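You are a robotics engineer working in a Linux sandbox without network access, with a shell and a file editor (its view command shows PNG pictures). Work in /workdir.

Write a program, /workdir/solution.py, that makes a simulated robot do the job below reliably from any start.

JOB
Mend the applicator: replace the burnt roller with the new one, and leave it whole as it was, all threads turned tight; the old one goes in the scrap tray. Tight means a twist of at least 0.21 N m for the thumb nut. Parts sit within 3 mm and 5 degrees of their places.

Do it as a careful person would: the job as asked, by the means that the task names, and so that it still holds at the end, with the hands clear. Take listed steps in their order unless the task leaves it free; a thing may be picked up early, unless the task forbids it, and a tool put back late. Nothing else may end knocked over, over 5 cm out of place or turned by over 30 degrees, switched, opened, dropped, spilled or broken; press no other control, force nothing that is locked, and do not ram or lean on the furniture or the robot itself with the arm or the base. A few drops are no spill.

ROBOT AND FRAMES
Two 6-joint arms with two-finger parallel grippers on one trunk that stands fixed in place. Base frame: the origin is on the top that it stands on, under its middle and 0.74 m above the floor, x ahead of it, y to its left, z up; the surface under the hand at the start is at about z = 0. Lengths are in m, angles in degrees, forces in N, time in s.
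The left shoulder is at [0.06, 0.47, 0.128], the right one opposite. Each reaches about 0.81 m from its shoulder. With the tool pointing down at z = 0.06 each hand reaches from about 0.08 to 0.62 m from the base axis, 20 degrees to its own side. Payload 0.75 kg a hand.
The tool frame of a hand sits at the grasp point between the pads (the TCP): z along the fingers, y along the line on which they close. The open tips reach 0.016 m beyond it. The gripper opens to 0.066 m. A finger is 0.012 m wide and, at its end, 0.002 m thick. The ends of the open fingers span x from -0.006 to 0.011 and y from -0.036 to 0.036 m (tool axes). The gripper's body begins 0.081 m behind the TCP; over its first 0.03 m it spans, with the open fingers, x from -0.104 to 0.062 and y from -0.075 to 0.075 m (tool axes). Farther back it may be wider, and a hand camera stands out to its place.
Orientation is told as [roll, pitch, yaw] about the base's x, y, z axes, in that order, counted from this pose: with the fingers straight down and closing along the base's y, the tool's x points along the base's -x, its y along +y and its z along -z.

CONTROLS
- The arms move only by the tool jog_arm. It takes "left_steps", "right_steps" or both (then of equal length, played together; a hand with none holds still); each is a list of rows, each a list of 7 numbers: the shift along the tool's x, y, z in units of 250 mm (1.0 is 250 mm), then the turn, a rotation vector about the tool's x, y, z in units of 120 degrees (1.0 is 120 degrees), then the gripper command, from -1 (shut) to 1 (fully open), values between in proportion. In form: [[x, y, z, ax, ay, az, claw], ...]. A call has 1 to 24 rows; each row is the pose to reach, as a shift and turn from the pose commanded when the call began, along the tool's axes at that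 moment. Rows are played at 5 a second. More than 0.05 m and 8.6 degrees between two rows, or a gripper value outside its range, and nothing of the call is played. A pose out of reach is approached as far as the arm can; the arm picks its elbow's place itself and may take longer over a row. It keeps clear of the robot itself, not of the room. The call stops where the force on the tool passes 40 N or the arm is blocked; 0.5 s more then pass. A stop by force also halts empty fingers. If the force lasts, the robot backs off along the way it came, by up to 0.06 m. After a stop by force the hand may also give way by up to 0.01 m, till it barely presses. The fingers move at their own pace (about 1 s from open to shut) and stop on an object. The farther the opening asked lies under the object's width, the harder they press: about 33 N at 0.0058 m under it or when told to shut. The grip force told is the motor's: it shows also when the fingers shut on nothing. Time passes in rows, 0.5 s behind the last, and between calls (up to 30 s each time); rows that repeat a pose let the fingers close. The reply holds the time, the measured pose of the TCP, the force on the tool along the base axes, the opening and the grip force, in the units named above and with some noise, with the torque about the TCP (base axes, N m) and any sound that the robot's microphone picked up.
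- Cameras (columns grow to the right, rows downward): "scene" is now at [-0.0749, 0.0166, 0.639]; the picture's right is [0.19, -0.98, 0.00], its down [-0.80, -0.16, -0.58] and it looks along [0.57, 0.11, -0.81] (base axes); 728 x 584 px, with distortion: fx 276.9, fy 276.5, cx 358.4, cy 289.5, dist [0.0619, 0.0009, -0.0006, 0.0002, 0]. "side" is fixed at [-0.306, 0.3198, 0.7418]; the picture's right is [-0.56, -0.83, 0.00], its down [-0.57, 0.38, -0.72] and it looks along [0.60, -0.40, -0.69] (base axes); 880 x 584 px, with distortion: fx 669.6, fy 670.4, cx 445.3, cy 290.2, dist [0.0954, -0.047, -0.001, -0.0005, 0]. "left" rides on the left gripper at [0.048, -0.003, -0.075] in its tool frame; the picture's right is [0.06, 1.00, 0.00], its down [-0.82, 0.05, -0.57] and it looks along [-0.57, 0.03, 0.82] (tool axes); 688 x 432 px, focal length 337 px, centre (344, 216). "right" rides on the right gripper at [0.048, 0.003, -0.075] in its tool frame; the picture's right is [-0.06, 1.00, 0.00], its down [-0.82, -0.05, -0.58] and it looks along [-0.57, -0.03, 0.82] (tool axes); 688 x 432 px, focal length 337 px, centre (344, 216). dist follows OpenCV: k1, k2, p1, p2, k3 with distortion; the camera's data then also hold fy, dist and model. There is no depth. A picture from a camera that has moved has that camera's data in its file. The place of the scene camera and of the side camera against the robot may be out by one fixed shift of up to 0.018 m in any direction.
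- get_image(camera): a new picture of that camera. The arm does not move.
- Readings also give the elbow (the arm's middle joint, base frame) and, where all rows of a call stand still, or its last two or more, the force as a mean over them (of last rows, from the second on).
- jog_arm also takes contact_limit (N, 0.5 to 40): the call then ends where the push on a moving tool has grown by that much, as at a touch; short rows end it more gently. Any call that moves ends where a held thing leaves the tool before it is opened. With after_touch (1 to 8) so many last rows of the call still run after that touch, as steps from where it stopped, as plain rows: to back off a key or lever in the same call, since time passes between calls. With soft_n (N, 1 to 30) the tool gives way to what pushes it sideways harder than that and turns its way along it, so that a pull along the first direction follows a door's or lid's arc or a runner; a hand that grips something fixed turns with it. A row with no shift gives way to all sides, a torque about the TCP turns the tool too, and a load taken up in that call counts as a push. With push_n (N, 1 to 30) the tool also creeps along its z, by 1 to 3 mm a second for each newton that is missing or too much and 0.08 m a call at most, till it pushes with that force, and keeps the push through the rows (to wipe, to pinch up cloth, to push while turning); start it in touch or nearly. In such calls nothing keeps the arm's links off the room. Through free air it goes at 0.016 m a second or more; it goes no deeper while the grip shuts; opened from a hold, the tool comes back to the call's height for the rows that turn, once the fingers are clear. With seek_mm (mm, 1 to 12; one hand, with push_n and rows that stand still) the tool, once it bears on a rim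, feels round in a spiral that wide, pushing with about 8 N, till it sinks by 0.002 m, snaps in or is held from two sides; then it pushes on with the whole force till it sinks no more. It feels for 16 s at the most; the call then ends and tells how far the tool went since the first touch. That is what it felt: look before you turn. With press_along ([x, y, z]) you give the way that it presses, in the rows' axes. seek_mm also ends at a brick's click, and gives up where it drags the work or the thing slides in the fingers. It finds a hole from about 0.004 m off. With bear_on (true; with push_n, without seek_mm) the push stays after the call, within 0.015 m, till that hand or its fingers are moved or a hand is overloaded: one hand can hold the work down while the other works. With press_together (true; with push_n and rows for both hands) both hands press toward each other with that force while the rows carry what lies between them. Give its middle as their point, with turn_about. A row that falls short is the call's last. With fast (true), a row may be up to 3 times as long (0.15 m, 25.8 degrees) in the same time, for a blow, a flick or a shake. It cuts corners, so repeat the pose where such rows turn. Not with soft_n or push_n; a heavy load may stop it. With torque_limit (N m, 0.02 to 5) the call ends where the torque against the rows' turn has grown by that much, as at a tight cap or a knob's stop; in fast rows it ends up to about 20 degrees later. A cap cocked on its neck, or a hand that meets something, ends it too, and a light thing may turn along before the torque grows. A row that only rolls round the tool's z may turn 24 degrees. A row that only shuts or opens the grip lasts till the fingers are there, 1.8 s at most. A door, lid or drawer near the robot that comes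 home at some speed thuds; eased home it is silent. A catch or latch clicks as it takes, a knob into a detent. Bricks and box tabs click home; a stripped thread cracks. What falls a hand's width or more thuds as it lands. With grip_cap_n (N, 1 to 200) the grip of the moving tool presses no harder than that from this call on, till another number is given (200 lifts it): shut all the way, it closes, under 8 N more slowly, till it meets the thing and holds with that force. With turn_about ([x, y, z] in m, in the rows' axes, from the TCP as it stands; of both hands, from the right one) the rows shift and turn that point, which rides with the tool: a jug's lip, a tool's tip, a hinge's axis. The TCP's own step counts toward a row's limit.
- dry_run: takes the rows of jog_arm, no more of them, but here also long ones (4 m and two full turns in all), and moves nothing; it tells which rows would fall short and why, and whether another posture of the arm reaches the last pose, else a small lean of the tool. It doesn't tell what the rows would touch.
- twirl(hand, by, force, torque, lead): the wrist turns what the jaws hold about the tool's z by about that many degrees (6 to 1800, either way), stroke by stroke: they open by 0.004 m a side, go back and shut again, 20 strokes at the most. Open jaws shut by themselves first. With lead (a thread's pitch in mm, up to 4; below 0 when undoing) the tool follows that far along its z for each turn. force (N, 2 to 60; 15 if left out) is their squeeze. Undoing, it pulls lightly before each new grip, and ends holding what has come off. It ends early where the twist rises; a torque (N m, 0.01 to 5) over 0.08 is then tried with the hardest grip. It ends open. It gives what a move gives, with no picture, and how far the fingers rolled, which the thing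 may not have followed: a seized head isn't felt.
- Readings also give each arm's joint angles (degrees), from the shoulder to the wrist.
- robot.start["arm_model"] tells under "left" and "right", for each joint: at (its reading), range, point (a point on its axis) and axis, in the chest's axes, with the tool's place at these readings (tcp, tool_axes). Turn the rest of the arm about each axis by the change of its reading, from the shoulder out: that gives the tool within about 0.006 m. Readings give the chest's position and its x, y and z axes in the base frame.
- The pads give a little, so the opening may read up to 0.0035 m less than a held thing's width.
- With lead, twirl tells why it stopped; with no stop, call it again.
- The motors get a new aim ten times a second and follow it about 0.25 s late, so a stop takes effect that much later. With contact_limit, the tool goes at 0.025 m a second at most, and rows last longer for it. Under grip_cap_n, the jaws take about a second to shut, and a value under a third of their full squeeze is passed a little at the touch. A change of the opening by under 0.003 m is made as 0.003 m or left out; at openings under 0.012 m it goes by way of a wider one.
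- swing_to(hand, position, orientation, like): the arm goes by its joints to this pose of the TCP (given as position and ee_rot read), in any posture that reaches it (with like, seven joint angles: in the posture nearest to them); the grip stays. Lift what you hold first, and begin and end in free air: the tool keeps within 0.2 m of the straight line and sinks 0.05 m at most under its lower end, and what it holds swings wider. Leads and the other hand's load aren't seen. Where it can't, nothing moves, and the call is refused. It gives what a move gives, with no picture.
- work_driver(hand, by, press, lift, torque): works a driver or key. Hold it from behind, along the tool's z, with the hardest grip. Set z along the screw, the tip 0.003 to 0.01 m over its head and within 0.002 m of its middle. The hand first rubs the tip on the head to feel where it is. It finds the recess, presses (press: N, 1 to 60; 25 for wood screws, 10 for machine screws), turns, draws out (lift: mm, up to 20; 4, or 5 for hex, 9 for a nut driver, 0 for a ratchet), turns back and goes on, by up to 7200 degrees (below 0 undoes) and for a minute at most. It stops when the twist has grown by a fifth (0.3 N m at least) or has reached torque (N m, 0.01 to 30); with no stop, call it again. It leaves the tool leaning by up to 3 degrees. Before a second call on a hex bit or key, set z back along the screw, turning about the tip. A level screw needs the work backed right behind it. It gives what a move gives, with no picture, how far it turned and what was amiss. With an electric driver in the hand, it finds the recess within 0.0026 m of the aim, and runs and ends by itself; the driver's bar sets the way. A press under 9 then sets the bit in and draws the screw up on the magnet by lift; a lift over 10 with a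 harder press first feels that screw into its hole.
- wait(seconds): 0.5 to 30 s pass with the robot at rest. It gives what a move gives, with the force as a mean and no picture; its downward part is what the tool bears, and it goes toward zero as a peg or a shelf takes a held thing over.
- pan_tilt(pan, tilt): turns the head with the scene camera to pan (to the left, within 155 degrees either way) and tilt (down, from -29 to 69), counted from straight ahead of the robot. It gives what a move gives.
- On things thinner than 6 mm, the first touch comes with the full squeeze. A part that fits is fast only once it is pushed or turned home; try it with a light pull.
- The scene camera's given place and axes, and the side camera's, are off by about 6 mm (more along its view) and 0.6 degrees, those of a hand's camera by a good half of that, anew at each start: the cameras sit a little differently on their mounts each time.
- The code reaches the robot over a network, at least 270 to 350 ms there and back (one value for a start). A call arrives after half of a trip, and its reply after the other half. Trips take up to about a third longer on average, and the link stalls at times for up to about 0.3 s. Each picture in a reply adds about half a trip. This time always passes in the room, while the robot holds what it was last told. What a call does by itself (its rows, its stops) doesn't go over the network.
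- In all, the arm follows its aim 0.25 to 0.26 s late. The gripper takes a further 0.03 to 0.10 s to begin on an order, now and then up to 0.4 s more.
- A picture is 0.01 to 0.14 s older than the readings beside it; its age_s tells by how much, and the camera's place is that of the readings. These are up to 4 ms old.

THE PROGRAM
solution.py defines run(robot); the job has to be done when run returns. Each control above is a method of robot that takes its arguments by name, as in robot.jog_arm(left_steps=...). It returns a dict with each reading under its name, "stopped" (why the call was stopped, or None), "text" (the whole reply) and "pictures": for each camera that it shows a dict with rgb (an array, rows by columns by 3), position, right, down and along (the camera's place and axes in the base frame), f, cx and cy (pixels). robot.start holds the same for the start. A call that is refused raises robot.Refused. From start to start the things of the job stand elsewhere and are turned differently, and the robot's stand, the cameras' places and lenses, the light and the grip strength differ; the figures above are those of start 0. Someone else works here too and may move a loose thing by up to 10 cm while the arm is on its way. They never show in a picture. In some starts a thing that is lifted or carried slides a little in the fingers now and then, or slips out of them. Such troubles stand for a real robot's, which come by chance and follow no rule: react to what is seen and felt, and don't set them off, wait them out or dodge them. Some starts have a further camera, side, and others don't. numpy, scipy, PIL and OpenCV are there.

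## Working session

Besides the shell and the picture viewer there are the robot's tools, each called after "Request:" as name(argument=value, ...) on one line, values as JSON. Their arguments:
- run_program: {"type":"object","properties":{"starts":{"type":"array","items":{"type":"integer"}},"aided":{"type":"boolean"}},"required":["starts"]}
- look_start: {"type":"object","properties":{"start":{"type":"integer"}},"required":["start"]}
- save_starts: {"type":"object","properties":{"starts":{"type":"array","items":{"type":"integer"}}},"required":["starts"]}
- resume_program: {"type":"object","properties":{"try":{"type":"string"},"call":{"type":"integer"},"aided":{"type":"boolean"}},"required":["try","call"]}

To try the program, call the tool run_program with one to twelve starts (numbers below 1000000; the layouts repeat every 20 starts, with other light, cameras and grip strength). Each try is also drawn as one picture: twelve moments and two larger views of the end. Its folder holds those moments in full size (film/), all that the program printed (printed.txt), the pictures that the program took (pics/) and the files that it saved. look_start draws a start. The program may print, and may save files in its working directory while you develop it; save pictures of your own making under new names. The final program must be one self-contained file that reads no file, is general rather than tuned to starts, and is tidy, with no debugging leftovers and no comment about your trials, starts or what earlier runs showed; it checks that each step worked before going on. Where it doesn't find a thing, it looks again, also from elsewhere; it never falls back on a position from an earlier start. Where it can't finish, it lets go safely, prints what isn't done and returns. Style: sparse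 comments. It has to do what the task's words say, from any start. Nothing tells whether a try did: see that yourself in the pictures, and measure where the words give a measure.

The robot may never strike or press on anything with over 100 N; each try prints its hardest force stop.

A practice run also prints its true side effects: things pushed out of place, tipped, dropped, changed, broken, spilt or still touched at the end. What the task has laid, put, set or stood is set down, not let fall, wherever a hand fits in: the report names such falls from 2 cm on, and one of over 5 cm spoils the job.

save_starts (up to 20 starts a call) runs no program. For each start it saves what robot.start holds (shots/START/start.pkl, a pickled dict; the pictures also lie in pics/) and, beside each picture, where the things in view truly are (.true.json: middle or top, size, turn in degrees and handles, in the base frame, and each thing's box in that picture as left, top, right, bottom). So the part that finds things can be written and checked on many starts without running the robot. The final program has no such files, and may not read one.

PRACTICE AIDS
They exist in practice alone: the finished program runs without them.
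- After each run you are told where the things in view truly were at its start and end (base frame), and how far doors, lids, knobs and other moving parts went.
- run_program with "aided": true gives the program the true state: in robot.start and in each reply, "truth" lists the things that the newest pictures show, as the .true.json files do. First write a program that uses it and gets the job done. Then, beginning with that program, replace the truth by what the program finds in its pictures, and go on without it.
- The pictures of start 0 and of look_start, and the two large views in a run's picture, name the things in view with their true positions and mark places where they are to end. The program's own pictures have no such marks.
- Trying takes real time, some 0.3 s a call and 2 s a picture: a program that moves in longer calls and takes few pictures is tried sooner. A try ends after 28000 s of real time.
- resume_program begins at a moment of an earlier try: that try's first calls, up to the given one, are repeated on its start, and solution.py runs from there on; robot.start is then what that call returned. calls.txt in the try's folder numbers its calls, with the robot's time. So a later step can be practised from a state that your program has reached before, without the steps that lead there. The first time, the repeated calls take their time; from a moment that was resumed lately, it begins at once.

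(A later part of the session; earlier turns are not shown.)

```bash
cd /workdir && cat src/e_arm.py src/f_world.py
```

```text
# ---------------------------------------------------------------- arms

JOINTS = [0, 1, 3, 4, 5, 6]
MARGINS = [(5, -5), (3, -3), (22, -14), (5, -5), (3, -3), (5, -5)]  # kept from the ends of the joints' ranges
OPEN = 0.066


def tool_axes(rpy):
    return Rotation.from_euler('xyz', rpy, degrees=True).as_matrix() @ FINGERS_DOWN


class Chain:
    def __init__(self, model, chest):
        self.at, self.range = np.array(model['at'])[JOINTS], np.array(model['range'])[JOINTS]
        self.axes = unit(np.array(model['axis'])[JOINTS] @ chest[:3, :3].T)
        self.points = apply(chest, np.array(model['point'])[JOINTS])
        self.home = chest @ pose(squared_up(model['tool_axes']), model['tcp'])

    def links(self, q):
        T, axes, points = np.eye(4), [], []
        for axis, point, R in zip(self.axes, self.points, turn(self.axes * (q - self.at)[:, None])):
            axes.append(T[:3, :3] @ axis)
            points.append(apply(T, point))
            T = T @ pose(R, point - R @ point)
        return T @ self.home, np.array(axes), np.array(points)

    def tool(self, q):
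        return self.links(q)[0]

    def solve(self, goal, q):
        """Joint angles for a pose, near q, or None."""
        for _ in range(40):
            T, axes, points = self.links(q)
            miss = gap(T, goal)
            if np.abs(miss).max() < 0.01:
                return q
            J = np.hstack([np.radians(np.cross(axes, T[:3, 3] - points)) / MM, axes]).T
            step = np.linalg.solve(J.T @ J + 1e-4 * np.eye(6), J.T @ miss)
            q = q + step * min(1, 25 / np.abs(step).max())
        return None


class Arm:
    """One arm. Poses are true ones, as far as the calibration knows.

    A joint sticks while its command lies within a band round its angle, so each command leads by that band's edge.
    """

    def __init__(self, robot, name):
        self.robot, self.name, self.side = robot, name, 1 if name == 'left' else -1
        start = robot.start
        self.chain = Chain(start['arm_model'][name], pose(squared_up(start['chest axes']), start['chest position']))
        self.shoulder = self.chain.points[1]
        self.errors = np.zeros(12)  # of the joints' readings, and of the camera's mount
        self.claw, self.command, self.anchored = 1., None, False
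        self.drift, self.way = np.zeros(6), np.zeros(6)
        self.held, self.hold = None, None  # the part in the fingers, and its pose in the tool's frame
        self.setbacks = []  # poses at which a step did not work
        self.read(start)
        self.mount = inv(self.chain.tool(self.q)) @ View(start['pictures'][name]).told
        self.rest = facing(self.shoulder[0] + 0.09, self.shoulder[1] - 0.19 * self.side, 0.26, -45 * self.side)

    def read(self, reply):
        told = pose(tool_axes(reply[self.name + '_ee_rot']), reply[self.name + '_position'])
        angles = np.array(reply[self.name + '_joint angles'])[JOINTS]
        exact = self.chain.solve(told, angles)
        self.q = angles if exact is None else exact
        self.width, self.squeeze = reply[self.name + '_grip_width'], reply[self.name + '_grasp_force']
        self.support, self.twist = reply[self.name + '_force'][2], -told[:3, 2] @ reply[self.name + '_moment']
        return reply

    def tool_at(self, q):
        return self.chain.tool(q + self.errors[:6])

    @property
    def tool(self):
        return self.tool_at(self.q)

    def camera(self, q, errors):
        return self.chain.tool(q + errors[:6]) @ nudge(errors[6:], UP * 0.01) @ self.mount

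    @property
    def eye(self):
        """The camera in the tool's frame."""
        return nudge(self.errors[6:], UP * 0.01) @ self.mount

    def picture(self):
        return View(self.robot.get_image(camera=self.name)['pictures'][self.name])

    def look(self):
        view = self.picture()
        view.q, view.camera = self.q, self.camera(self.q, self.errors)
        view.blind = finger_mask(view, self.mount, self.width)
        return view

    def load(self):
        """The held part as something that hides others from the hand's camera."""
        return [(self.held.shapes, inv(self.eye) @ self.hold)] if self.held else []

    def hide_in(self, view):
        joints = self.chain.links(self.q + self.errors[:6])[2]
        ball = 0.045 * np.vstack([np.eye(3), -np.eye(3)])
        for a, b in ((1, 2), (2, 4)):
            view.mask(np.vstack([joints[a] + ball, joints[b] + ball]))
        view.mask((apply(self.tool, hand_points(OPEN)[0])[:, None] + ball / 2).reshape(-1, 3))

    def bearing(self, point):
        out = point - self.shoulder
        return np.degrees(np.arctan2(out[1], out[0]))

    def angles(self, goal, near=None, spare=0.):
        """Readings at which the tool is at this pose, with so many degrees to spare, or None."""
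        wrist = apply(goal, -0.2 * UP)
        if norm(wrist - self.shoulder) > 0.62:
            return None
        if near is None:
            bearing = self.bearing(wrist)
            near = np.array([-self.side * bearing, 20, 60, 0, 100, 0])
            near[5] = -self.side * wrap(bearing - yaw_of(goal @ pose(FINGERS_DOWN)))
        q = self.chain.solve(goal, near + self.errors[:6])
        if q is None:
            return None
        q = q - self.errors[:6]
        low, high = (self.chain.range + MARGINS).T
        return q if (q > low + spare).all() and (q < high - spare).all() else None

    def band(self, q):
        reach = norm((self.chain.tool(q)[:3, 3] - self.shoulder)[:2])
        return (np.array([0, 0.12 - 3.07 * reach, -0.43, 0, 0.03, 0]) + self.drift,
                np.array([0.1, 0.2 + 1.9 * reach, 0.48, 0.04, 0.22, 0.1]))

    def at_ease(self):
        return self.chain.tool(self.q + self.band(self.q)[0])

    def anchor(self):
        """Make the command known again. Only in free air."""
        self.drift, self.way, self.anchored = np.zeros(6), np.zeros(6), True
        self.command = self.at_ease()
        rpy = Rotation.from_matrix(self.command[:3, :3] @ FINGERS_DOWN).as_euler('xyz', degrees=True)
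        with suppress(self.robot.Refused):
            self.read(self.robot.swing_to(hand=self.name, position=self.command[:3, 3].tolist(), orientation=rpy.tolist(),
                                          like=np.insert(self.q, 2, 0).tolist()))

    def play(self, steps, claws=None, **options):
        """Play steps from the commanded pose. Tells why the call was stopped, if it was."""
        rows = [[*(step[:3, 3] / 0.25).tolist(), *(turn_of(step) / 120).tolist(), claw]
                for step, claw in zip(steps, claws or [self.claw] * len(steps))]
        return self.jog(rows, steps[-1], **options)

    def jog(self, rows, step, **options):
        try:
            reply = self.read(self.robot.jog_arm(**{self.name + '_steps': rows}, **options))
        except self.robot.Refused as reason:
            raise Trouble(f'a move was refused: {reason}') from None
        stopped, short = reply['stopped'], 'out of reach' in reply['text']
        self.command = self.chain.tool(self.q) if stopped else self.at_ease() if short else self.command @ step
        self.anchored = self.anchored and not (stopped or short)
        if self.held and (self.width < self.held.width - 0.008 or stopped and 'left the tool' in stopped):
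            part, self.held = self.held, None
            part.last_seen, part.aloft = self.tool[:3, 3], True
            raise Trouble(f'the {part.name} slipped from the fingers')
        return stopped

    def line(self, *goals, pace=25., q=None):
        """Joint angles along straight lines through the goals, pace mm apart, or None."""
        q = self.q if q is None else q
        path, here = [], self.tool_at(q)
        for goal in goals:
            d = gap(here, goal)
            count = int(np.ceil(max(norm(d[:3]) / pace, norm(d[3:]) / 5.5, 0.5)))
            for k in range(1, count + 1):
                q = self.angles(between(here, goal, k / count), q)
                if q is None:
                    return None
                path.append(q)
            here = goal
        return path

    def sweep(self, start, end):
        """Joint angles from start to end, each joint at its own steady pace."""
        tools = [self.tool_at(q) for q in np.linspace(start, end, 9)]
        steps = np.array([gap(a, b) for a, b in zip(tools, tools[1:])])
        count = 8 * max(norm(steps[:, :3], axis=1).max() / 22, norm(steps[:, 3:], axis=1).max() / 5.5)
        return list(np.linspace(start, end, int(count) + 2)[1:])

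    def follow(self, path, free=True):
        last, commands = self.q, []
        for q in path:
            middle, half = self.band(q)
            moving = np.abs(q - last) > 0.02
            self.way = np.where(moving, np.sign(q - last), self.way)
            self.aim = q + middle + half * self.way
            commands.append(self.chain.tool(self.aim))
            last = np.where(moving, q, last)
        d = gap(self.command, commands[0])
        count = int(max(norm(d[:3]) / 45, norm(d[3:]) / 8)) + 1
        commands = [between(self.command, commands[0], k / count) for k in range(1, count)] + commands + commands[-1:]
        for k in range(0, len(commands), 24):
            stopped = self.play([inv(self.command) @ T for T in commands[k:k + 24]])
            if stopped:
                raise Trouble(f'the {self.name} arm was stopped: {stopped}')
        if free and norm(gap(self.tool_at(path[-1]), self.tool)[:3]) > 15:
            self.anchored = False
        elif free:
            self.drift = self.drift + 0.35 * np.clip(path[-1] - self.q, -1, 1)

    def move(self, *goals, pace=25., free=True):
        """Go in straight lines through the goals. Tells by how much the tool is off the last one."""
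        path = self.line(*goals, pace=pace)
        if path is None:
            raise Trouble(f'the {self.name} hand does not reach {goals[-1][:3, 3].round(2)}')
        self.follow(path, free)
        return gap(goals[-1], self.tool)

    def rise(self, height, pace=12.):
        """Go straight up, as far as the arm reaches. Tells by how much the tool falls short."""
        for share in np.arange(1, 0, -0.1):
            if self.line(raised(self.tool, height * share), pace=pace):
                return -self.move(raised(self.tool, height * share), pace=pace, free=False)[2] * MM
        return 0.

    def lower(self, goal, start, step, push):
        """Come down on the goal's vertical in steps till the tool bears on something. Tells how far above the goal."""
        free = max(self.support, 4.)
        for height in np.arange(start - step, -0.012, -step):
            if self.line(raised(goal, height)) is None:
                break
            miss = self.move(raised(goal, height), free=False)
            if self.support > free + push or miss[2] > 3 + push / 2:
                break
        return self.tool[2, 3] - goal[2, 3]

    def roll(self, angle, pace=20., **options):
        """Turn about the tool's z alone."""
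        count = int(np.ceil(abs(angle) / pace))
        rows = [[0., 0., 0., 0., 0., float(angle * k / count / 120), self.claw] for k in range(1, count + 1)]
        return self.jog(rows, pose(turn(UP * angle)), **options)

    def grip(self, width, force=200.):
        before, self.claw = self.claw, float(np.clip(2 * width / OPEN - 1, -1, 1))
        self.way = np.zeros(6)
        self.play([inv(self.command) @ self.at_ease()] * 3, [before, self.claw, self.claw], grip_cap_n=force)


class Calibration:
    """Errors of both arms and the applicator's place, fitted to all views of the applicator."""

    PIVOT = np.array([0, -0.02, 0.08])
    ARM_SLACK = np.array([2.5] * 6 + [0.7] * 3 + [0.35] * 3)

    def __init__(self, arms, rough):
        self.arms, self.rough, self.sights = arms, rough, []
        self.x = np.zeros(3 + 12 * len(arms))
        self.slack = np.r_[12, 12, 2, np.tile(self.ARM_SLACK, len(arms))]

    def place(self, x=None):
        x = self.x if x is None else x
        return self.rough @ standing(x[0] * MM, x[1] * MM, 0, x[2])

    def share(self, arm):
        return 3 + 12 * self.arms.index(arm) + np.arange(12)

    def knows(self, arm):
        return sum(sight[0] is arm for sight in self.sights)

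    def miss(self, x, arm, q, T):
        seen = inv(self.place(x)) @ arm.camera(q, x[self.share(arm)]) @ T
        return np.r_[(apply(seen, self.PIVOT) - self.PIVOT) / MM / 0.7, turn_of(seen) / 0.3]

    def add(self, arm, q, T):
        self.sights.append((arm, q, T))
        for _ in range(3):
            H, g = np.diag(self.slack ** -2), -self.x / self.slack ** 2
            for sight in self.sights:
                miss, used = self.miss(self.x, *sight), np.r_[0, 1, 2, self.share(sight[0])]
                J = np.zeros((6, len(self.x)))
                for k in used:
                    J[:, k] = (self.miss(self.x + 0.01 * np.eye(len(self.x))[k], *sight) - miss) / 0.01
                H, g = H + J.T @ J, g - J.T @ miss
            self.x = self.x + np.linalg.solve(H, g)
        for each in self.arms:
            each.errors = self.x[self.share(each)]


# ---------------------------------------------------------------- things

THREAD = 0.008  # how high above its seat the nut comes free
TABLE_TINT = np.array([(-0.75, 0.35), (-0.1, 0.1), (-0.12, 0.12)])


def within(tints, bounds):
    return ((bounds[:, 0] < tints) & (tints < bounds[:, 1])).all(-1)


def circle(middle, radius):
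    a = np.linspace(0, 2 * np.pi, 24, endpoint=False)
    return middle + radius * np.column_stack([np.cos(a), np.sin(a), 0 * a])


def table_spots(step, x=(0, 0.56), y=(-0.45, 0.46)):
    return np.mgrid[x[0]:x[1]:step, y[0]:y[1]:step, 0:1].reshape(3, -1).T


def grasp(spot, pad, yaw=0, tilt=0):
    """The tool in a part's frame, when spot on the part lies at pad on the tool (mm)."""
    return facing(*np.array(spot) * MM, yaw) @ pose(turn((0, tilt, 0))) @ pose(None, -np.array(pad) * MM)


class Thing:
    """tint bounds its brightness, redness and yellowness; clear is the least quality of a true fit from near by."""

    def __init__(self, name, shapes, tint, clear, radius, yaws):
        self.name, self.shapes, self.tint, self.clear, self.radius = name, shapes, np.array(tint), clear, radius
        self.lies, self.middle, self.dark_share = [(np.eye(4), yaws)], np.zeros(3), 1.
        self.pose, self.last_seen, self.seated = None, None, False
        self.aloft = False  # whether it was last known above the table, and so may have come to rest on something
        self.before = None  # a picture from the head, taken before the thing was last moved

    def seen_at(self, T):
        self.pose = levelled(T)

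    def lose(self):
        if self.pose is not None:
            self.last_seen = apply(self.pose, self.middle)
        self.pose, self.seated = None, False

    @property
    def may_have_fallen(self):
        return False

    def looks_like(self, fit, leeway=0.):
        least = self.clear if norm(fit.T[:3, 3]) < 0.4 else 0.43
        return fit.quality > least - leeway and fit.count > 13 and bool(within(fit.tint(self.dark_share), self.tint))


class Part(Thing):
    """A part that slides down pins to its seat, from entry above it. tilts are the other ways in which it may lie."""

    def __init__(self, name, shapes, tint, clear, radius, seat, entry, width, grasps, tilts=(), yaws=(0,)):
        super().__init__(name, shapes, tint, clear, radius, yaws)
        self.seat, self.entry, self.width, self.opening = standing(*seat), entry, width, width + 0.02
        self.rise = 0.  # how far above its seat it rests
        self.grasps = self.pulls = grasps
        self.points = np.concatenate([p for shape in shapes for z in (-1, 1) for p, _ in shape.edges(np.array([1, 1, z]), 0.008)])
        self.middle = UP * self.points[:, 2].max() / 2
        self.spins = [standing(0, 0, 0, yaw) for yaw in (range(0, 360, 15) if len(yaws) == 1 else (0,))]
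        for tilt in tilts:
            T = pose(turn((0, tilt, 0))) @ pose(None, -self.middle)
            self.lies.append((raised(T, -apply(T, self.points)[:, 2].min()), range(0, 360, 20) if tilt % 180 else (0,)))

    def seen_at(self, T):
        self.pose = T

    def lose(self):
        if self.pose is not None:
            self.aloft = apply(self.pose, self.points)[:, 2].min() > 0.003
            if self.before is not None:
                self.before.mask(apply(self.pose, self.points))
        super().lose()

    @property
    def may_have_fallen(self):
        return self.last_seen is not None

    @property
    def rest(self):
        return raised(self.seat, self.rise)

    @property
    def stands(self):
        return lean_of(self.pose) < 10 and self.pose[2, 3] < 0.005

    @property
    def lift(self):
        return self.entry - self.rise + 0.02 if self.seated else 0.06


def roller(name, tint, clear, dark_share):
    grasps = [grasp((0, 0, 35), (2, 0, 2), tilt=tilt) for tilt in (0, 10, -10, 20, -20)]
    grasps += [grasp((0, 0, 31), (3.5, 0, 8), tilt=tilt) for tilt in (40, -50)] + [grasp((0, 0, 26), (3, 0, 8), tilt=90)]
    part = Part(name, ROLLER, tint, clear, 0.018, (0, 0, 0.034), 0.064, 0.0358, grasps, tilts=(90,))
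    part.dark_share = dark_share
    part.spins += [nudge(np.array([0, 0, 0, 180, 0, 0]), part.middle) @ spin for spin in part.spins]
    return part


def thumb_nut():
    grasps = [grasp((0, 0, 14), (0, 0, 6))]
    grasps += [grasp((0, 0, 13), (3.5, 0, 9), tilt=tilt) for tilt in (26, -26, 40, -50)]
    grasps += [grasp((0, 0, 11), (3.5, 0, 11), tilt=tilt) for tilt in (130, -140)]
    return Part('thumb nut', NUT, [(-2.8, -0.9), (-0.25, 0.15), (-0.35, 0.1)], 0.44, 0.016,
                (0, -0.046, 0.099), 0.014, 0.0305, grasps, tilts=(90, 180, 42))


def bridge():
    """It is put on by the stud's hole, where a push does not tip it, and pulled off between pillar and roller."""
    grasps = [grasp((0, -9, 6), (3.3, 0, 12), yaw, tilt) for tilt in (0, 26, -26, 40, -40) for yaw in (90, -90)]
    part = Part('bridge', BRIDGE, [(-1.6, 0.4), (0.03, 0.4), (0.27, 1.1)], 0.56, 0.05,
                (0, -0.035, 0.087), 0.026, 0.0257, grasps, tilts=(90,), yaws=range(0, 360, 15))
    part.pulls = [grasp((0, 11.5, 6), (3.3, 0, 12), yaw) for yaw in (90, -90)]
    return part


class Bench:
    """What is known of the things on the table."""

    def __init__(self):
        self.machine = Thing('applicator', MACHINE, [(-9, 9)] * 3, 0.36, 0.15, range(-30, 31, 10))
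        self.leaflet = Thing('leaflet', LEAFLET, [(-0.6, 0.9), (-0.15, 0.1), (-0.22, 0.1)], 0.43, 0.21, range(-125, -54, 7))
        self.tray = Thing('scrap tray', TRAY, [(-1.8, 0), (0.38, 1.4), (-0.3, 0.3)], 0.42, 0.085, range(0, 180, 12))
        self.nut, self.bridge = thumb_nut(), bridge()
        self.old = roller('burnt roller', [(-2.1, -0.4), (0.14, 0.68), (-0.15, 0.65)], 0.38, 0.5)
        self.new = roller('new roller', [(-0.9, 0.6), (-0.2, 0.08), (-0.28, 0.08)], 0.35, 1.)
        self.parts = [self.nut, self.bridge, self.old, self.new]
        self.nut.seated = self.bridge.seated = self.old.seated = True
        self.overview = None  # the head camera's latest picture

    @property
    def scrapped(self):
        if self.old.pose is None or self.tray.pose is None:
            return False
        middle = apply(inv(self.tray.pose) @ self.old.pose, self.old.middle)
        return bool((np.abs(middle) < (0.05, 0.04, 0.042)).all())

    def set_machine(self, T):
        self.machine.pose = T
        for part in self.parts:
            if part.seated:
                part.pose = T @ part.rest

    def assembly(self, but=None):
        return MACHINE + [s for part in self.parts if part.seated and part is not but for s in placed(part.shapes, part.rest)]

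    def things(self, but=None):
        return [thing for thing in (self.machine, self.leaflet, self.tray, *self.parts)
                if thing.pose is not None and thing is not but]

    def solids(self, but=None):
        return STAND + [Placed(shape, thing.pose) for thing in self.things(but) for shape in thing.shapes
                        if not isinstance(shape, Lines)]

    def floors(self, thing, step, **bounds):
        """A grid of spots on which a thing could lie: on the table, the applicator or the tray."""
        if not thing.aloft:
            return table_spots(step, **bounds)
        shapes = placed(self.assembly(), self.machine.pose) + placed(TRAY, self.tray.pose)
        spots, heights = table_spots(step / 3, **bounds), np.arange(0.1, 0, -0.001)
        columns = (spots[:, None] + heights[:, None] * UP).reshape(-1, 3)
        inside = distance(shapes, columns).reshape(len(spots), -1) < 0
        spots[:, :2] = np.round(spots[:, :2] / step) * step
        spots[:, 2] = np.where(inside.any(1), heights[inside.argmax(1)], 0)
        return np.unique(spots[~inside[:, 0]], axis=0)

    def in_sight(self, view, points, shapes):
        hidden = np.any([shape.hides(points, view.camera[:3, 3]) for shape in shapes], axis=0)
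        return apply(inv(view.camera), points[~hidden])

    def share(self, view, points, tint=TABLE_TINT, also=()):
        """How many of these points are in sight, and the share of them that has this tint."""
        tints = view.tints(self.in_sight(view, points, [*self.solids(), *also]))
        return len(tints), within(tints, tint).sum() / (len(tints) + 1)

    def news(self, thing):
        """Places where something has turned up in the overview since a thing was last moved."""
        if thing.before is None:
            return []
        for part in self.parts:
            if part.pose is not None:
                self.overview.mask(apply(part.pose, part.points))
        places = [self.overview.on_level(pixel, 0.02)[0] for pixel in self.overview.compare(thing.before)]
        return [place for place in places if -0.05 < place[0] < 0.65 and abs(place[1]) < 0.5]

    def ruled_out(self, part, T):
        """Whether the overview shows that nothing has come to lie at this pose."""
        view, points = self.overview, apply(T, part.middle + 0.6 * (part.points - part.middle))
        if view.same is None or part.before is None:
            return False
        return view.colours(self.in_sight(view, points, self.solids(part)), view.same).sum() > 0.5 * len(points)

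    def bare(self, middle, radius):
        count, share = self.share(self.overview, np.vstack([circle(middle, radius * k) for k in (0.3, 0.65, 1)]))
        return count > 55 and share > 0.85

    def fit(self, view, thing, T, slack, others=()):
        """A fit of a thing near the pose T, with the slack along the table's axes."""
        shapes = self.assembly() if thing is self.machine else thing.shapes
        return Fit(view, shapes, inv(view.camera) @ T, slack, thing.middle, [(self.solids(thing), inv(view.camera)), *others],
                   T[:3, :3].T)

    def find(self, view, thing, spots, spread, leeway=0.):
        """The best fit of a thing near one of the spots, or None. Only what has fallen may lie in any way."""
        solids, shapes = self.solids(thing), self.assembly() if thing is self.machine else thing.shapes
        fallen = thing.may_have_fallen

        def possible(T):
            middle = apply(T, [thing.middle]) + 0.004 * UP
            if distance(solids, middle)[0] < 0.006 or any(s.hides(middle + 0.01 * UP, view.camera[:3, 3])[0] for s in solids):
                return False
            if thing not in self.parts:
                return True
            points = apply(T, thing.points)
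            return -0.012 < min(distance(solids, points).min(), points[:, 2].min()) < 0.005 and not self.ruled_out(thing, T)

        def merit(fit):
            return fit.quality * fit.count / (fit.count + 10)

        def apart(fit):
            count, share = self.share(view, circle(fit.pose[:3, 3] * [1, 1, 0], thing.radius + 0.012), also=placed(shapes, fit.pose))
            return fallen or thing not in self.parts or share > 0.5

        def refined(T):
            return self.fit(view, thing, T, (10, 10, view.doubt, 0.5, 0.5, 6)).refine(widths=(3, 2, 1.5, 1, 1))

        fits = [refined(T) for lie, yaws in thing.lies[:None if fallen else 1]
                for T in islice(filter(possible, sightings(view, shapes, lie, spots, yaws, spread)), 10)]
        if fits and thing is self.bridge:
            fits.append(refined(max(fits, key=merit).pose @ standing(0, 0, 0, 180)))
        fits = sorted((fit for fit in fits if thing.looks_like(fit, 0.2) and apart(fit)), key=merit, reverse=True)
        if fallen and fits:
            askew = max((self.fit(view, thing, fit.pose, (6, 6, 6, 12, 12, 8)).refine() for fit in fits[:4]), key=merit)
            if merit(askew) > merit(fits[0]) + 0.1:
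                fits = [askew]
        return fits[0] if fits and thing.looks_like(fits[0], leeway) else None
```

```bash
cd /workdir && cat src/g_hands.py
```

```text
# ---------------------------------------------------------------- looking and handling

class Hands:
    """Finding, taking and setting down."""

    def __init__(self, robot):
        self.robot, self.bench = robot, Bench()
        self.arms = [Arm(robot, 'left'), Arm(robot, 'right')]
        self.calibration = None

    def nearest_arm(self, point=None):
        if point is None:
            point = (self.bench.machine.pose @ self.bench.nut.seat)[:3, 3]
        return min(self.arms, key=lambda arm: norm(arm.shoulder - point))

    # ------------------------------------------------------------ from afar

    def look_around(self, camera='scene'):
        """A picture of the bench. The applicator, once known, tells where the camera truly is."""
        view, machine = View(self.robot.get_image(camera=camera)['pictures'][camera]), self.bench.machine
        for arm in self.arms:
            arm.hide_in(view)
        view.doubt = 12.
        if machine.pose is not None:
            fit = self.bench.fit(view, machine, machine.pose, (20, 20, 12, 0.5, 0.5, 2)).search(30)
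            if machine.looks_like(fit):
                view.camera, view.doubt = levelled(machine.pose) @ inv(fit.T), 3.
        return view

    def look_over(self):
        self.clear_hands()
        self.bench.overview = self.look_around()
        return self.bench.overview

    def overviews(self):
        """One picture after another: ahead, from the side camera if there is one, and with the head turned."""
        yield self.look_over()
        if 'side' in self.robot.start['pictures']:
            self.clear_hands()
            yield self.look_around('side')
        pan, tilt = self.robot.start['head pan, tilt']
        for aside in (40, -40):
            self.clear_hands()
            self.robot.pan_tilt(pan=aside, tilt=60)
            view = self.look_around()
            self.robot.pan_tilt(pan=pan, tilt=tilt)
            yield view

    def get_ready(self):
        for arm in self.arms:
            arm.anchor()
            mount, quality = fit_mount(View(self.robot.start['pictures'][arm.name]), arm.mount, arm.width)
            arm.follow(arm.sweep(arm.q, arm.angles(arm.rest)))
            if quality < 0.6:
                mount, quality = max((mount, quality), fit_mount(arm.picture(), arm.mount, arm.width), key=lambda x: x[1])
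            arm.mount = mount

    def survey(self):
        bench = self.bench
        if bench.overview is None:
            self.get_ready()
        for view in self.overviews():
            if bench.machine.pose is None and (fit := bench.find(view, bench.machine, table_spots(0.1), 0.06)):
                bench.set_machine(levelled(fit.pose))
                view.camera, view.doubt = bench.machine.pose @ inv(fit.T), 3.
            for thing, spots, spread in ((bench.leaflet, table_spots(0.15, (0.3, 0.7)), 0.09), (bench.tray, table_spots(0.1), 0.06)):
                if thing.pose is None and bench.machine.pose is not None and (fit := bench.find(view, thing, spots, spread)):
                    thing.seen_at(fit.pose)
            if bench.leaflet.pose is not None and bench.tray.pose is not None:
                break
        if bench.machine.pose is None:
            raise Trouble('the applicator was not found')
        self.calibration = Calibration(self.arms, bench.machine.pose)
        for part in bench.parts:
            part.before = bench.overview

    def hints(self, thing):
        """Places where a lost thing may be, the likeliest first."""
        bench = self.bench
        near = bench.machine.pose[:3, 3] if thing.last_seen is None else thing.last_seen
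        for view in self.overviews():
            if view is bench.overview and thing.last_seen is not None:
                yield from sorted([near, *bench.news(thing)], key=lambda place: norm(place - near) or 0.2)[:5]
            if fit := bench.find(view, thing, bench.floors(thing, 0.06), 0.036):
                yield apply(fit.pose, thing.middle)
        yield from sorted(table_spots(0.12, (0.1, 0.47), (-0.36, 0.37)), key=lambda point: norm(point - near))[:14]

    def search(self, thing):
        for point in self.hints(thing):
            with suppress(Trouble):
                if self.look_for(thing, point, 0.19, 0.14) and (
                        thing.seated or thing is self.bench.tray
                        or self.look_for(thing, apply(thing.pose, thing.middle), 0.1, 0.03)):
                    return
            thing.pose = None
        thing.before, thing.aloft = None, thing.may_have_fallen
        raise Trouble(f'the {thing.name} was not found')

    # ------------------------------------------------------------ from near

    def look_for(self, thing, point, height, reach):
        """Look round a point with the nearer hand."""
        bench, arm = self.bench, self.nearest_arm(point)
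        self.calibrate(arm)
        goal = self.viewpoint(arm, point, height)
        if goal is None:
            return False
        arm.grip(OPEN)
        self.travel(arm, goal)
        view = arm.look()
        if thing in bench.parts and thing.pose is None and norm((point - (bench.machine.pose @ thing.seat)[:3, 3])[:2]) < 0.04:
            self.sight(arm, view)
            if self.on_pins(view, thing):
                return True
        step = min(0.04, reach / 2)
        spots = bench.floors(thing, step, x=point[0] + np.array([-reach, reach]), y=point[1] + np.array([-reach, reach]))
        fit = bench.find(view, thing, spots, 0.65 * step, 0.06 if thing.pose is not None else 0.)
        if fit:
            thing.seen_at(fit.pose)
        return bool(fit)

    def sight(self, arm, view):
        """Fit the applicator in a hand's view, and learn the arm's errors from it."""
        bench, known = self.bench, self.calibration.knows(arm)
        slack, reach = [((12, 12, 10, 3, 3, 3), 70), ((4, 4, 4, 1.5, 1.5, 1.5), 30), ((2, 2, 2, 1, 1, 1), 16)][min(known, 2)]
        fit = Fit(view, bench.assembly(), inv(view.camera) @ self.calibration.place(), slack, Calibration.PIVOT, arm.load())
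        fit.search(reach, variants(5, (-4, 0, 4) if known == 0 else (0,)), tries=5 if known == 0 else 3)
        if fit.quality < 0.36 or fit.count < 80:
            raise Trouble(f'the {arm.name} hand does not make out the applicator')
        before = self.calibration.place()
        self.calibration.add(arm, view.q, fit.T)
        shift = self.calibration.place() @ inv(before)
        for thing in bench.things():
            thing.pose = shift @ thing.pose
        bench.overview.camera = shift @ bench.overview.camera
        view.camera = arm.camera(view.q, arm.errors)
        bench.set_machine(fit.pose)
        return fit

    def on_pins(self, view, part):
        """Whether a part is seen on its pins; notes how far above its seat."""
        fit = self.bench.fit(view, part, self.bench.machine.pose @ part.seat, (0.4, 0.4, 8, 0.5, 0.5, 0.5))
        for height in np.arange(0, 11, 2.5):
            fit.refine(np.eye(6)[2] * height, widths=(3, 2, 1.5, 1, 1))
        if part.looks_like(fit) and norm(fit.x[:2]) < 1.5:
            part.seated, part.rise = True, float(np.clip(fit.x[2] * MM, 0, THREAD))
            part.pose = self.bench.machine.pose @ part.rest
        else:
            part.lose()
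        return fit if part.seated else None

    def spot(self, arm, view, thing, spread):
        """Renew a thing's pose from a hand's view."""
        if thing.seated:
            return self.sight(arm, view)
        fit = self.bench.fit(view, thing, thing.pose, (spread / MM, spread / MM, 2, 0.7, 0.7, 8), arm.load())
        fit.search(spread * view.f[0] / norm(fit.guess[:3, 3]) + 6, tries=4)
        if not thing.looks_like(fit, 0.08):
            thing.lose()
            raise Trouble(f'the {thing.name} is not where it was')
        thing.seen_at(fit.pose)
        return fit

    def see_hold(self, arm, view):
        """Renew how the held part sits in the fingers. It is taken to have moved far only if that fits clearly better."""
        shapes, pads = placed(arm.held.shapes, arm.hold), (0.002, 0, 0.006)
        fit = Fit(view, shapes, inv(arm.eye), (3, 0.7, 3, 0.5, 0.5, 1.5), pads).search(30)
        far = 48 if fit.quality < arm.held.clear + 0.15 else 8
        starts = variants(4, range(-far, far + 1, 8)) + variants(0, range(-far, far + 1, 16))
        moved = Fit(view, shapes, inv(arm.eye), (far / 2, 0.7, 5, 1.5, far, 1.5), pads).search(50, starts, len(starts))
        if moved.quality > fit.quality + 0.07:
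            fit = moved
        if fit.quality < arm.held.clear:
            raise Trouble(f'the {arm.held.name} cannot be made out in the fingers')
        arm.hold = arm.eye @ fit.T @ arm.hold
        return fit

    def viewpoint(self, arm, point, height, turned=0.):
        """A pose from which the hand's camera sees a point, turned away from looking straight outward, or None."""
        solids = self.bench.solids(arm.held)
        for back, up in sorted(product(np.arange(-0.04, 0.25, 0.02), (0, 0.03, 0.06, 0.09)), key=lambda x: abs(x[0]) + 2 * x[1]):
            T = standing(*point[:2], height + up, arm.bearing(point)) @ standing(-back, 0, 0, turned) @ facing(-0.02, 0, 0, 0)
            q = arm.angles(T)
            if q is not None and q[2] > 45 and self.room(arm, [T], OPEN, solids).min() > 0.01:
                return T
        return None

    def calibrate(self, arm):
        for height, turned in ((0.21, 0), (0.18, 50), (0.165, -50), (0.19, 25), (0.2, -25)):
            if self.calibration.knows(arm) >= 3:
                return
            goal = self.viewpoint(arm, apply(self.bench.machine.pose, (0, -0.02, 0)), height, turned)
            if goal is not None:
                self.travel(arm, goal)
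                with suppress(Trouble):
                    self.sight(arm, arm.look())
        if self.calibration.knows(arm) < 2:
            raise Trouble(f'the {arm.name} hand does not make out the applicator')

    # ------------------------------------------------------------ moving

    def room(self, arm, tools, width, solids, loaded=True):
        """The room to spare at each point of the hand and its load, at these poses."""
        points, needs = hand_points(width)
        if loaded and arm.held:
            points, needs = np.vstack([points, apply(arm.hold, arm.held.points)]), np.r_[needs, [0.002] * len(arm.held.points)]
        points = np.concatenate([apply(T, points) for T in tools])
        return np.minimum(distance(solids, points), points[:, 2] + 0.004) - np.tile(needs, len(tools))

    def travel(self, arm, goal):
        """Go to a pose in free air, no higher than needed."""
        self.clear_hands(but=arm)
        if not arm.anchored:
            arm.anchor()
        solids, end, best = self.bench.solids(arm.held), arm.angles(goal), (-np.inf, None)
        if end is None:
            raise Trouble(f'the {arm.name} hand does not reach {goal[:3, 3].round(2)}')
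        for height in np.arange(min(arm.tool[2, 3], goal[2, 3], 0.26), 0.27, 0.02):
            up, down = self.climb(arm, arm.q, height), self.climb(arm, end, height)
            across = arm.sweep(up[-1], down[-1])
            room = self.room(arm, [arm.tool_at(q) for q in across], arm.width, solids).min()
            if room > best[0] + 0.002:
                best = room, up[1:] + across + down[-2::-1]
            if room > 0.012:
                break
        if best[0] < min(0, self.room(arm, [arm.tool], arm.width, solids).min() - 0.002):
            raise Trouble(f'the {arm.name} hand has no free way')
        arm.follow(best[1])
        if not arm.anchored:
            arm.anchor()

    def climb(self, arm, q, height):
        """Joint angles straight up to a height, or as far as the arm reaches."""
        path = [q]
        for rise in np.arange(0.02, height - arm.tool_at(q)[2, 3] + 0.015, 0.02):
            higher = arm.angles(raised(arm.tool_at(q), rise), path[-1])
            if higher is None:
                break
            path.append(higher)
        return path

    def withdraw(self, arm):
        if norm(gap(arm.tool, arm.rest)[:3]) > 40:
            self.travel(arm, arm.rest)

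    def clear_hands(self, but=None):
        for arm in self.arms:
            if arm is not but:
                self.withdraw(arm)

    def effort(self, arm, tool, lift, width, solids):
        """How awkward it is to come down to this pose from so far above it."""
        low = arm.angles(tool, spare=5) if tilt_of(tool) < 56 else None
        high = None if low is None else arm.angles(raised(tool, lift), low)
        if high is None or high[2] < 36 or arm.angles(tool @ pose(None, -min(lift, 0.055) * UP), low) is None:
            return np.inf
        room = self.room(arm, [tool, raised(tool, lift / 2), raised(tool, lift)], width, solids, loaded=False)
        if room.min() < 0:
            return np.inf
        strain = 3 * (25 / (high[2] - 11)) ** 2 + (low[5] / 170) ** 4 + (tilt_of(tool) / 22) ** 2
        shunned = sum(np.exp(-((gap(tool, T) / (90, 90, 300, 30, 30, 30)) ** 2).sum()) for T in arm.setbacks)
        return np.exp(-room / 0.006).sum() / 25 + strain + 0.7 * shunned

    def easiest(self, arm, part, grip, places, lift):
        """The least effort with which a part is held at one of these places, and its pose there."""
        solids, poses = self.bench.solids(part), [T @ spin for T in places for spin in part.spins]
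        efforts = [self.effort(arm, T @ grip, lift, part.opening, solids) for T in poses]
        return (min(efforts), poses[np.argmin(efforts)]) if poses else (np.inf, None)

    def plan(self, part, places, lift, most_tilt=180):
        """The arm, the grasp and the part's two poses that best bring it to one of the places, or None."""
        least, best = np.inf, None
        grips = [grip for grip in (part.pulls if part.seated else part.grasps) if tilt_of(grip) < most_tilt]
        for arm, grip in product(self.arms, grips):
            first, start = self.easiest(arm, part, grip, [part.pose], part.lift)
            if first < least:
                last, end = self.easiest(arm, part, grip, places, lift)
                if first + last < least:
                    least, best = first + last, (arm, grip, start, end)
        return best

    def rightable(self, part, T):
        """Whether a part at this pose can be stood up in one go."""
        grips = [grip for grip in part.grasps if tilt_of(grip) < 56]
        return any(np.isfinite(self.easiest(arm, part, grip, [T], 0.06)[0]) for arm, grip in product(self.arms, grips))

    def free_spots(self, part, near):
        """Batches of poses on bare table with room for the fingers, the nearest first: upright ones, then lying ones."""
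        bench, spots = self.bench, table_spots(0.03, (0.08, 0.42), (-0.39, 0.4))
        room = distance(bench.solids(part), spots + 0.005 * UP) - part.radius
        cost = norm((spots - near)[:, :2], axis=1) + 3 * np.maximum(0.07 - room, 0)
        bare = (spots[k] for k in np.argsort(cost) if room[k] > 0.03 and bench.bare(spots[k], part.radius + 0.02))
        bare = list(islice(bare, 48))
        for k in range(0, len(bare), 4):
            yield [standing(*spot, yaw) for spot in bare[k:k + 4] for yaw in (range(-90, 91, 30) if part is bench.bridge else (0,))]
        for spot, (lie, yaws) in product(bare[:24:3], part.lies[1:2]):
            yield [T for yaw in yaws[::2] if self.rightable(part, T := standing(*spot, yaw) @ lie)]

    # ------------------------------------------------------------ taking and leaving

    def take(self, arm, part, grip, start):
        """Grip a part and lift it clear."""
        spin = inv(part.pose) @ start

        def tool():
            return part.pose @ spin @ grip

        self.calibrate(arm)
        arm.grip(part.opening if part.seated else OPEN)
        for back, spread in ((0.05, 0.003),) if part.seated else ((0.09, 0.025), (0.055, 0.006)):
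            goal = tool()
            if back > 0.06 and self.effort(arm, goal @ pose(None, -back * UP), 0., OPEN, self.bench.solids()) == np.inf:
                back = 0.055
            self.travel(arm, goal @ pose(None, -back * UP))
            self.spot(arm, arm.look(), part, spread)
            if norm(gap(goal, tool())[:3]) > 25 or norm(gap(goal, tool())[3:]) > 20:
                raise Trouble(f'the {part.name} lies elsewhere now')
        if not part.seated:
            arm.grip(part.opening)
        goal = tool()
        part.before = self.bench.overview
        arm.move(raised(goal, 0.035), pace=10)
        for height, pace in ((0.012, 8), (0, 4)):
            miss = arm.move(raised(goal, height), pace=pace, free=False)
            if miss[2] > 5 or norm(miss[:2]) > 8:
                raise Trouble(f'the fingers do not get down beside the {part.name}')
        arm.grip(0)
        lift = part.lift
        part.lose()
        if abs(arm.width - part.width) > 0.004:
            raise Trouble(f'the fingers missed the {part.name}')
        arm.held, arm.hold = part, inv(arm.tool) @ goal @ inv(grip)
        arm.hold[1, 3] = inv(grip)[1, 3]
        if arm.rise(lift, pace=8) > 0.015:
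            arm.move(goal, pace=8, free=False)
            arm.held = None
            raise Trouble(f'the {part.name} sticks')
        self.see_hold(arm, arm.look())

    def let_go(self, arm):
        """Open the fingers, and go up till the camera sees the part."""
        part = arm.held
        part.pose, arm.held = arm.tool @ arm.hold, None
        arm.grip(part.opening)
        arm.rise(0.05)

    def set_down(self, arm, place, floor=TABLE_TINT, by_feel=False):
        """Carry the held part to a place on a level surface of this tint, and leave it there."""
        part = arm.held
        self.travel(arm, raised(place @ inv(arm.hold), 0.065))
        view = arm.look()
        if not by_feel:
            self.see_hold(arm, view)
        foot = np.r_[apply(place, part.middle)[:2], apply(place, part.points)[:, 2].min() + 0.001]
        around = np.vstack([circle(foot, part.radius * k) for k in (0.7, 1.1, 1.5)])
        count, share = self.bench.share(view, around, floor, placed(part.shapes, arm.tool @ arm.hold))
        if count > 15 and share < 0.6:
            self.bench.overview = self.look_around()
            raise Trouble(f'the place for the {part.name} is not free')
        goal, clear = place @ inv(arm.hold), 0.04 if by_feel else 0.008
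        arm.move(raised(goal, clear + 0.012), pace=12)
        arm.move(raised(goal, clear), pace=5, free=False)
        if abs(arm.lower(goal, clear, 0.002, 4)) > 0.007 and not by_feel:
            raise Trouble(f'the {part.name} does not come to rest where it should')
        self.let_go(arm)
        part.pose = place
        if tilt_of(goal) < 25:
            self.spot(arm, arm.look(), part, 0.005)
        else:
            part.lose()
```

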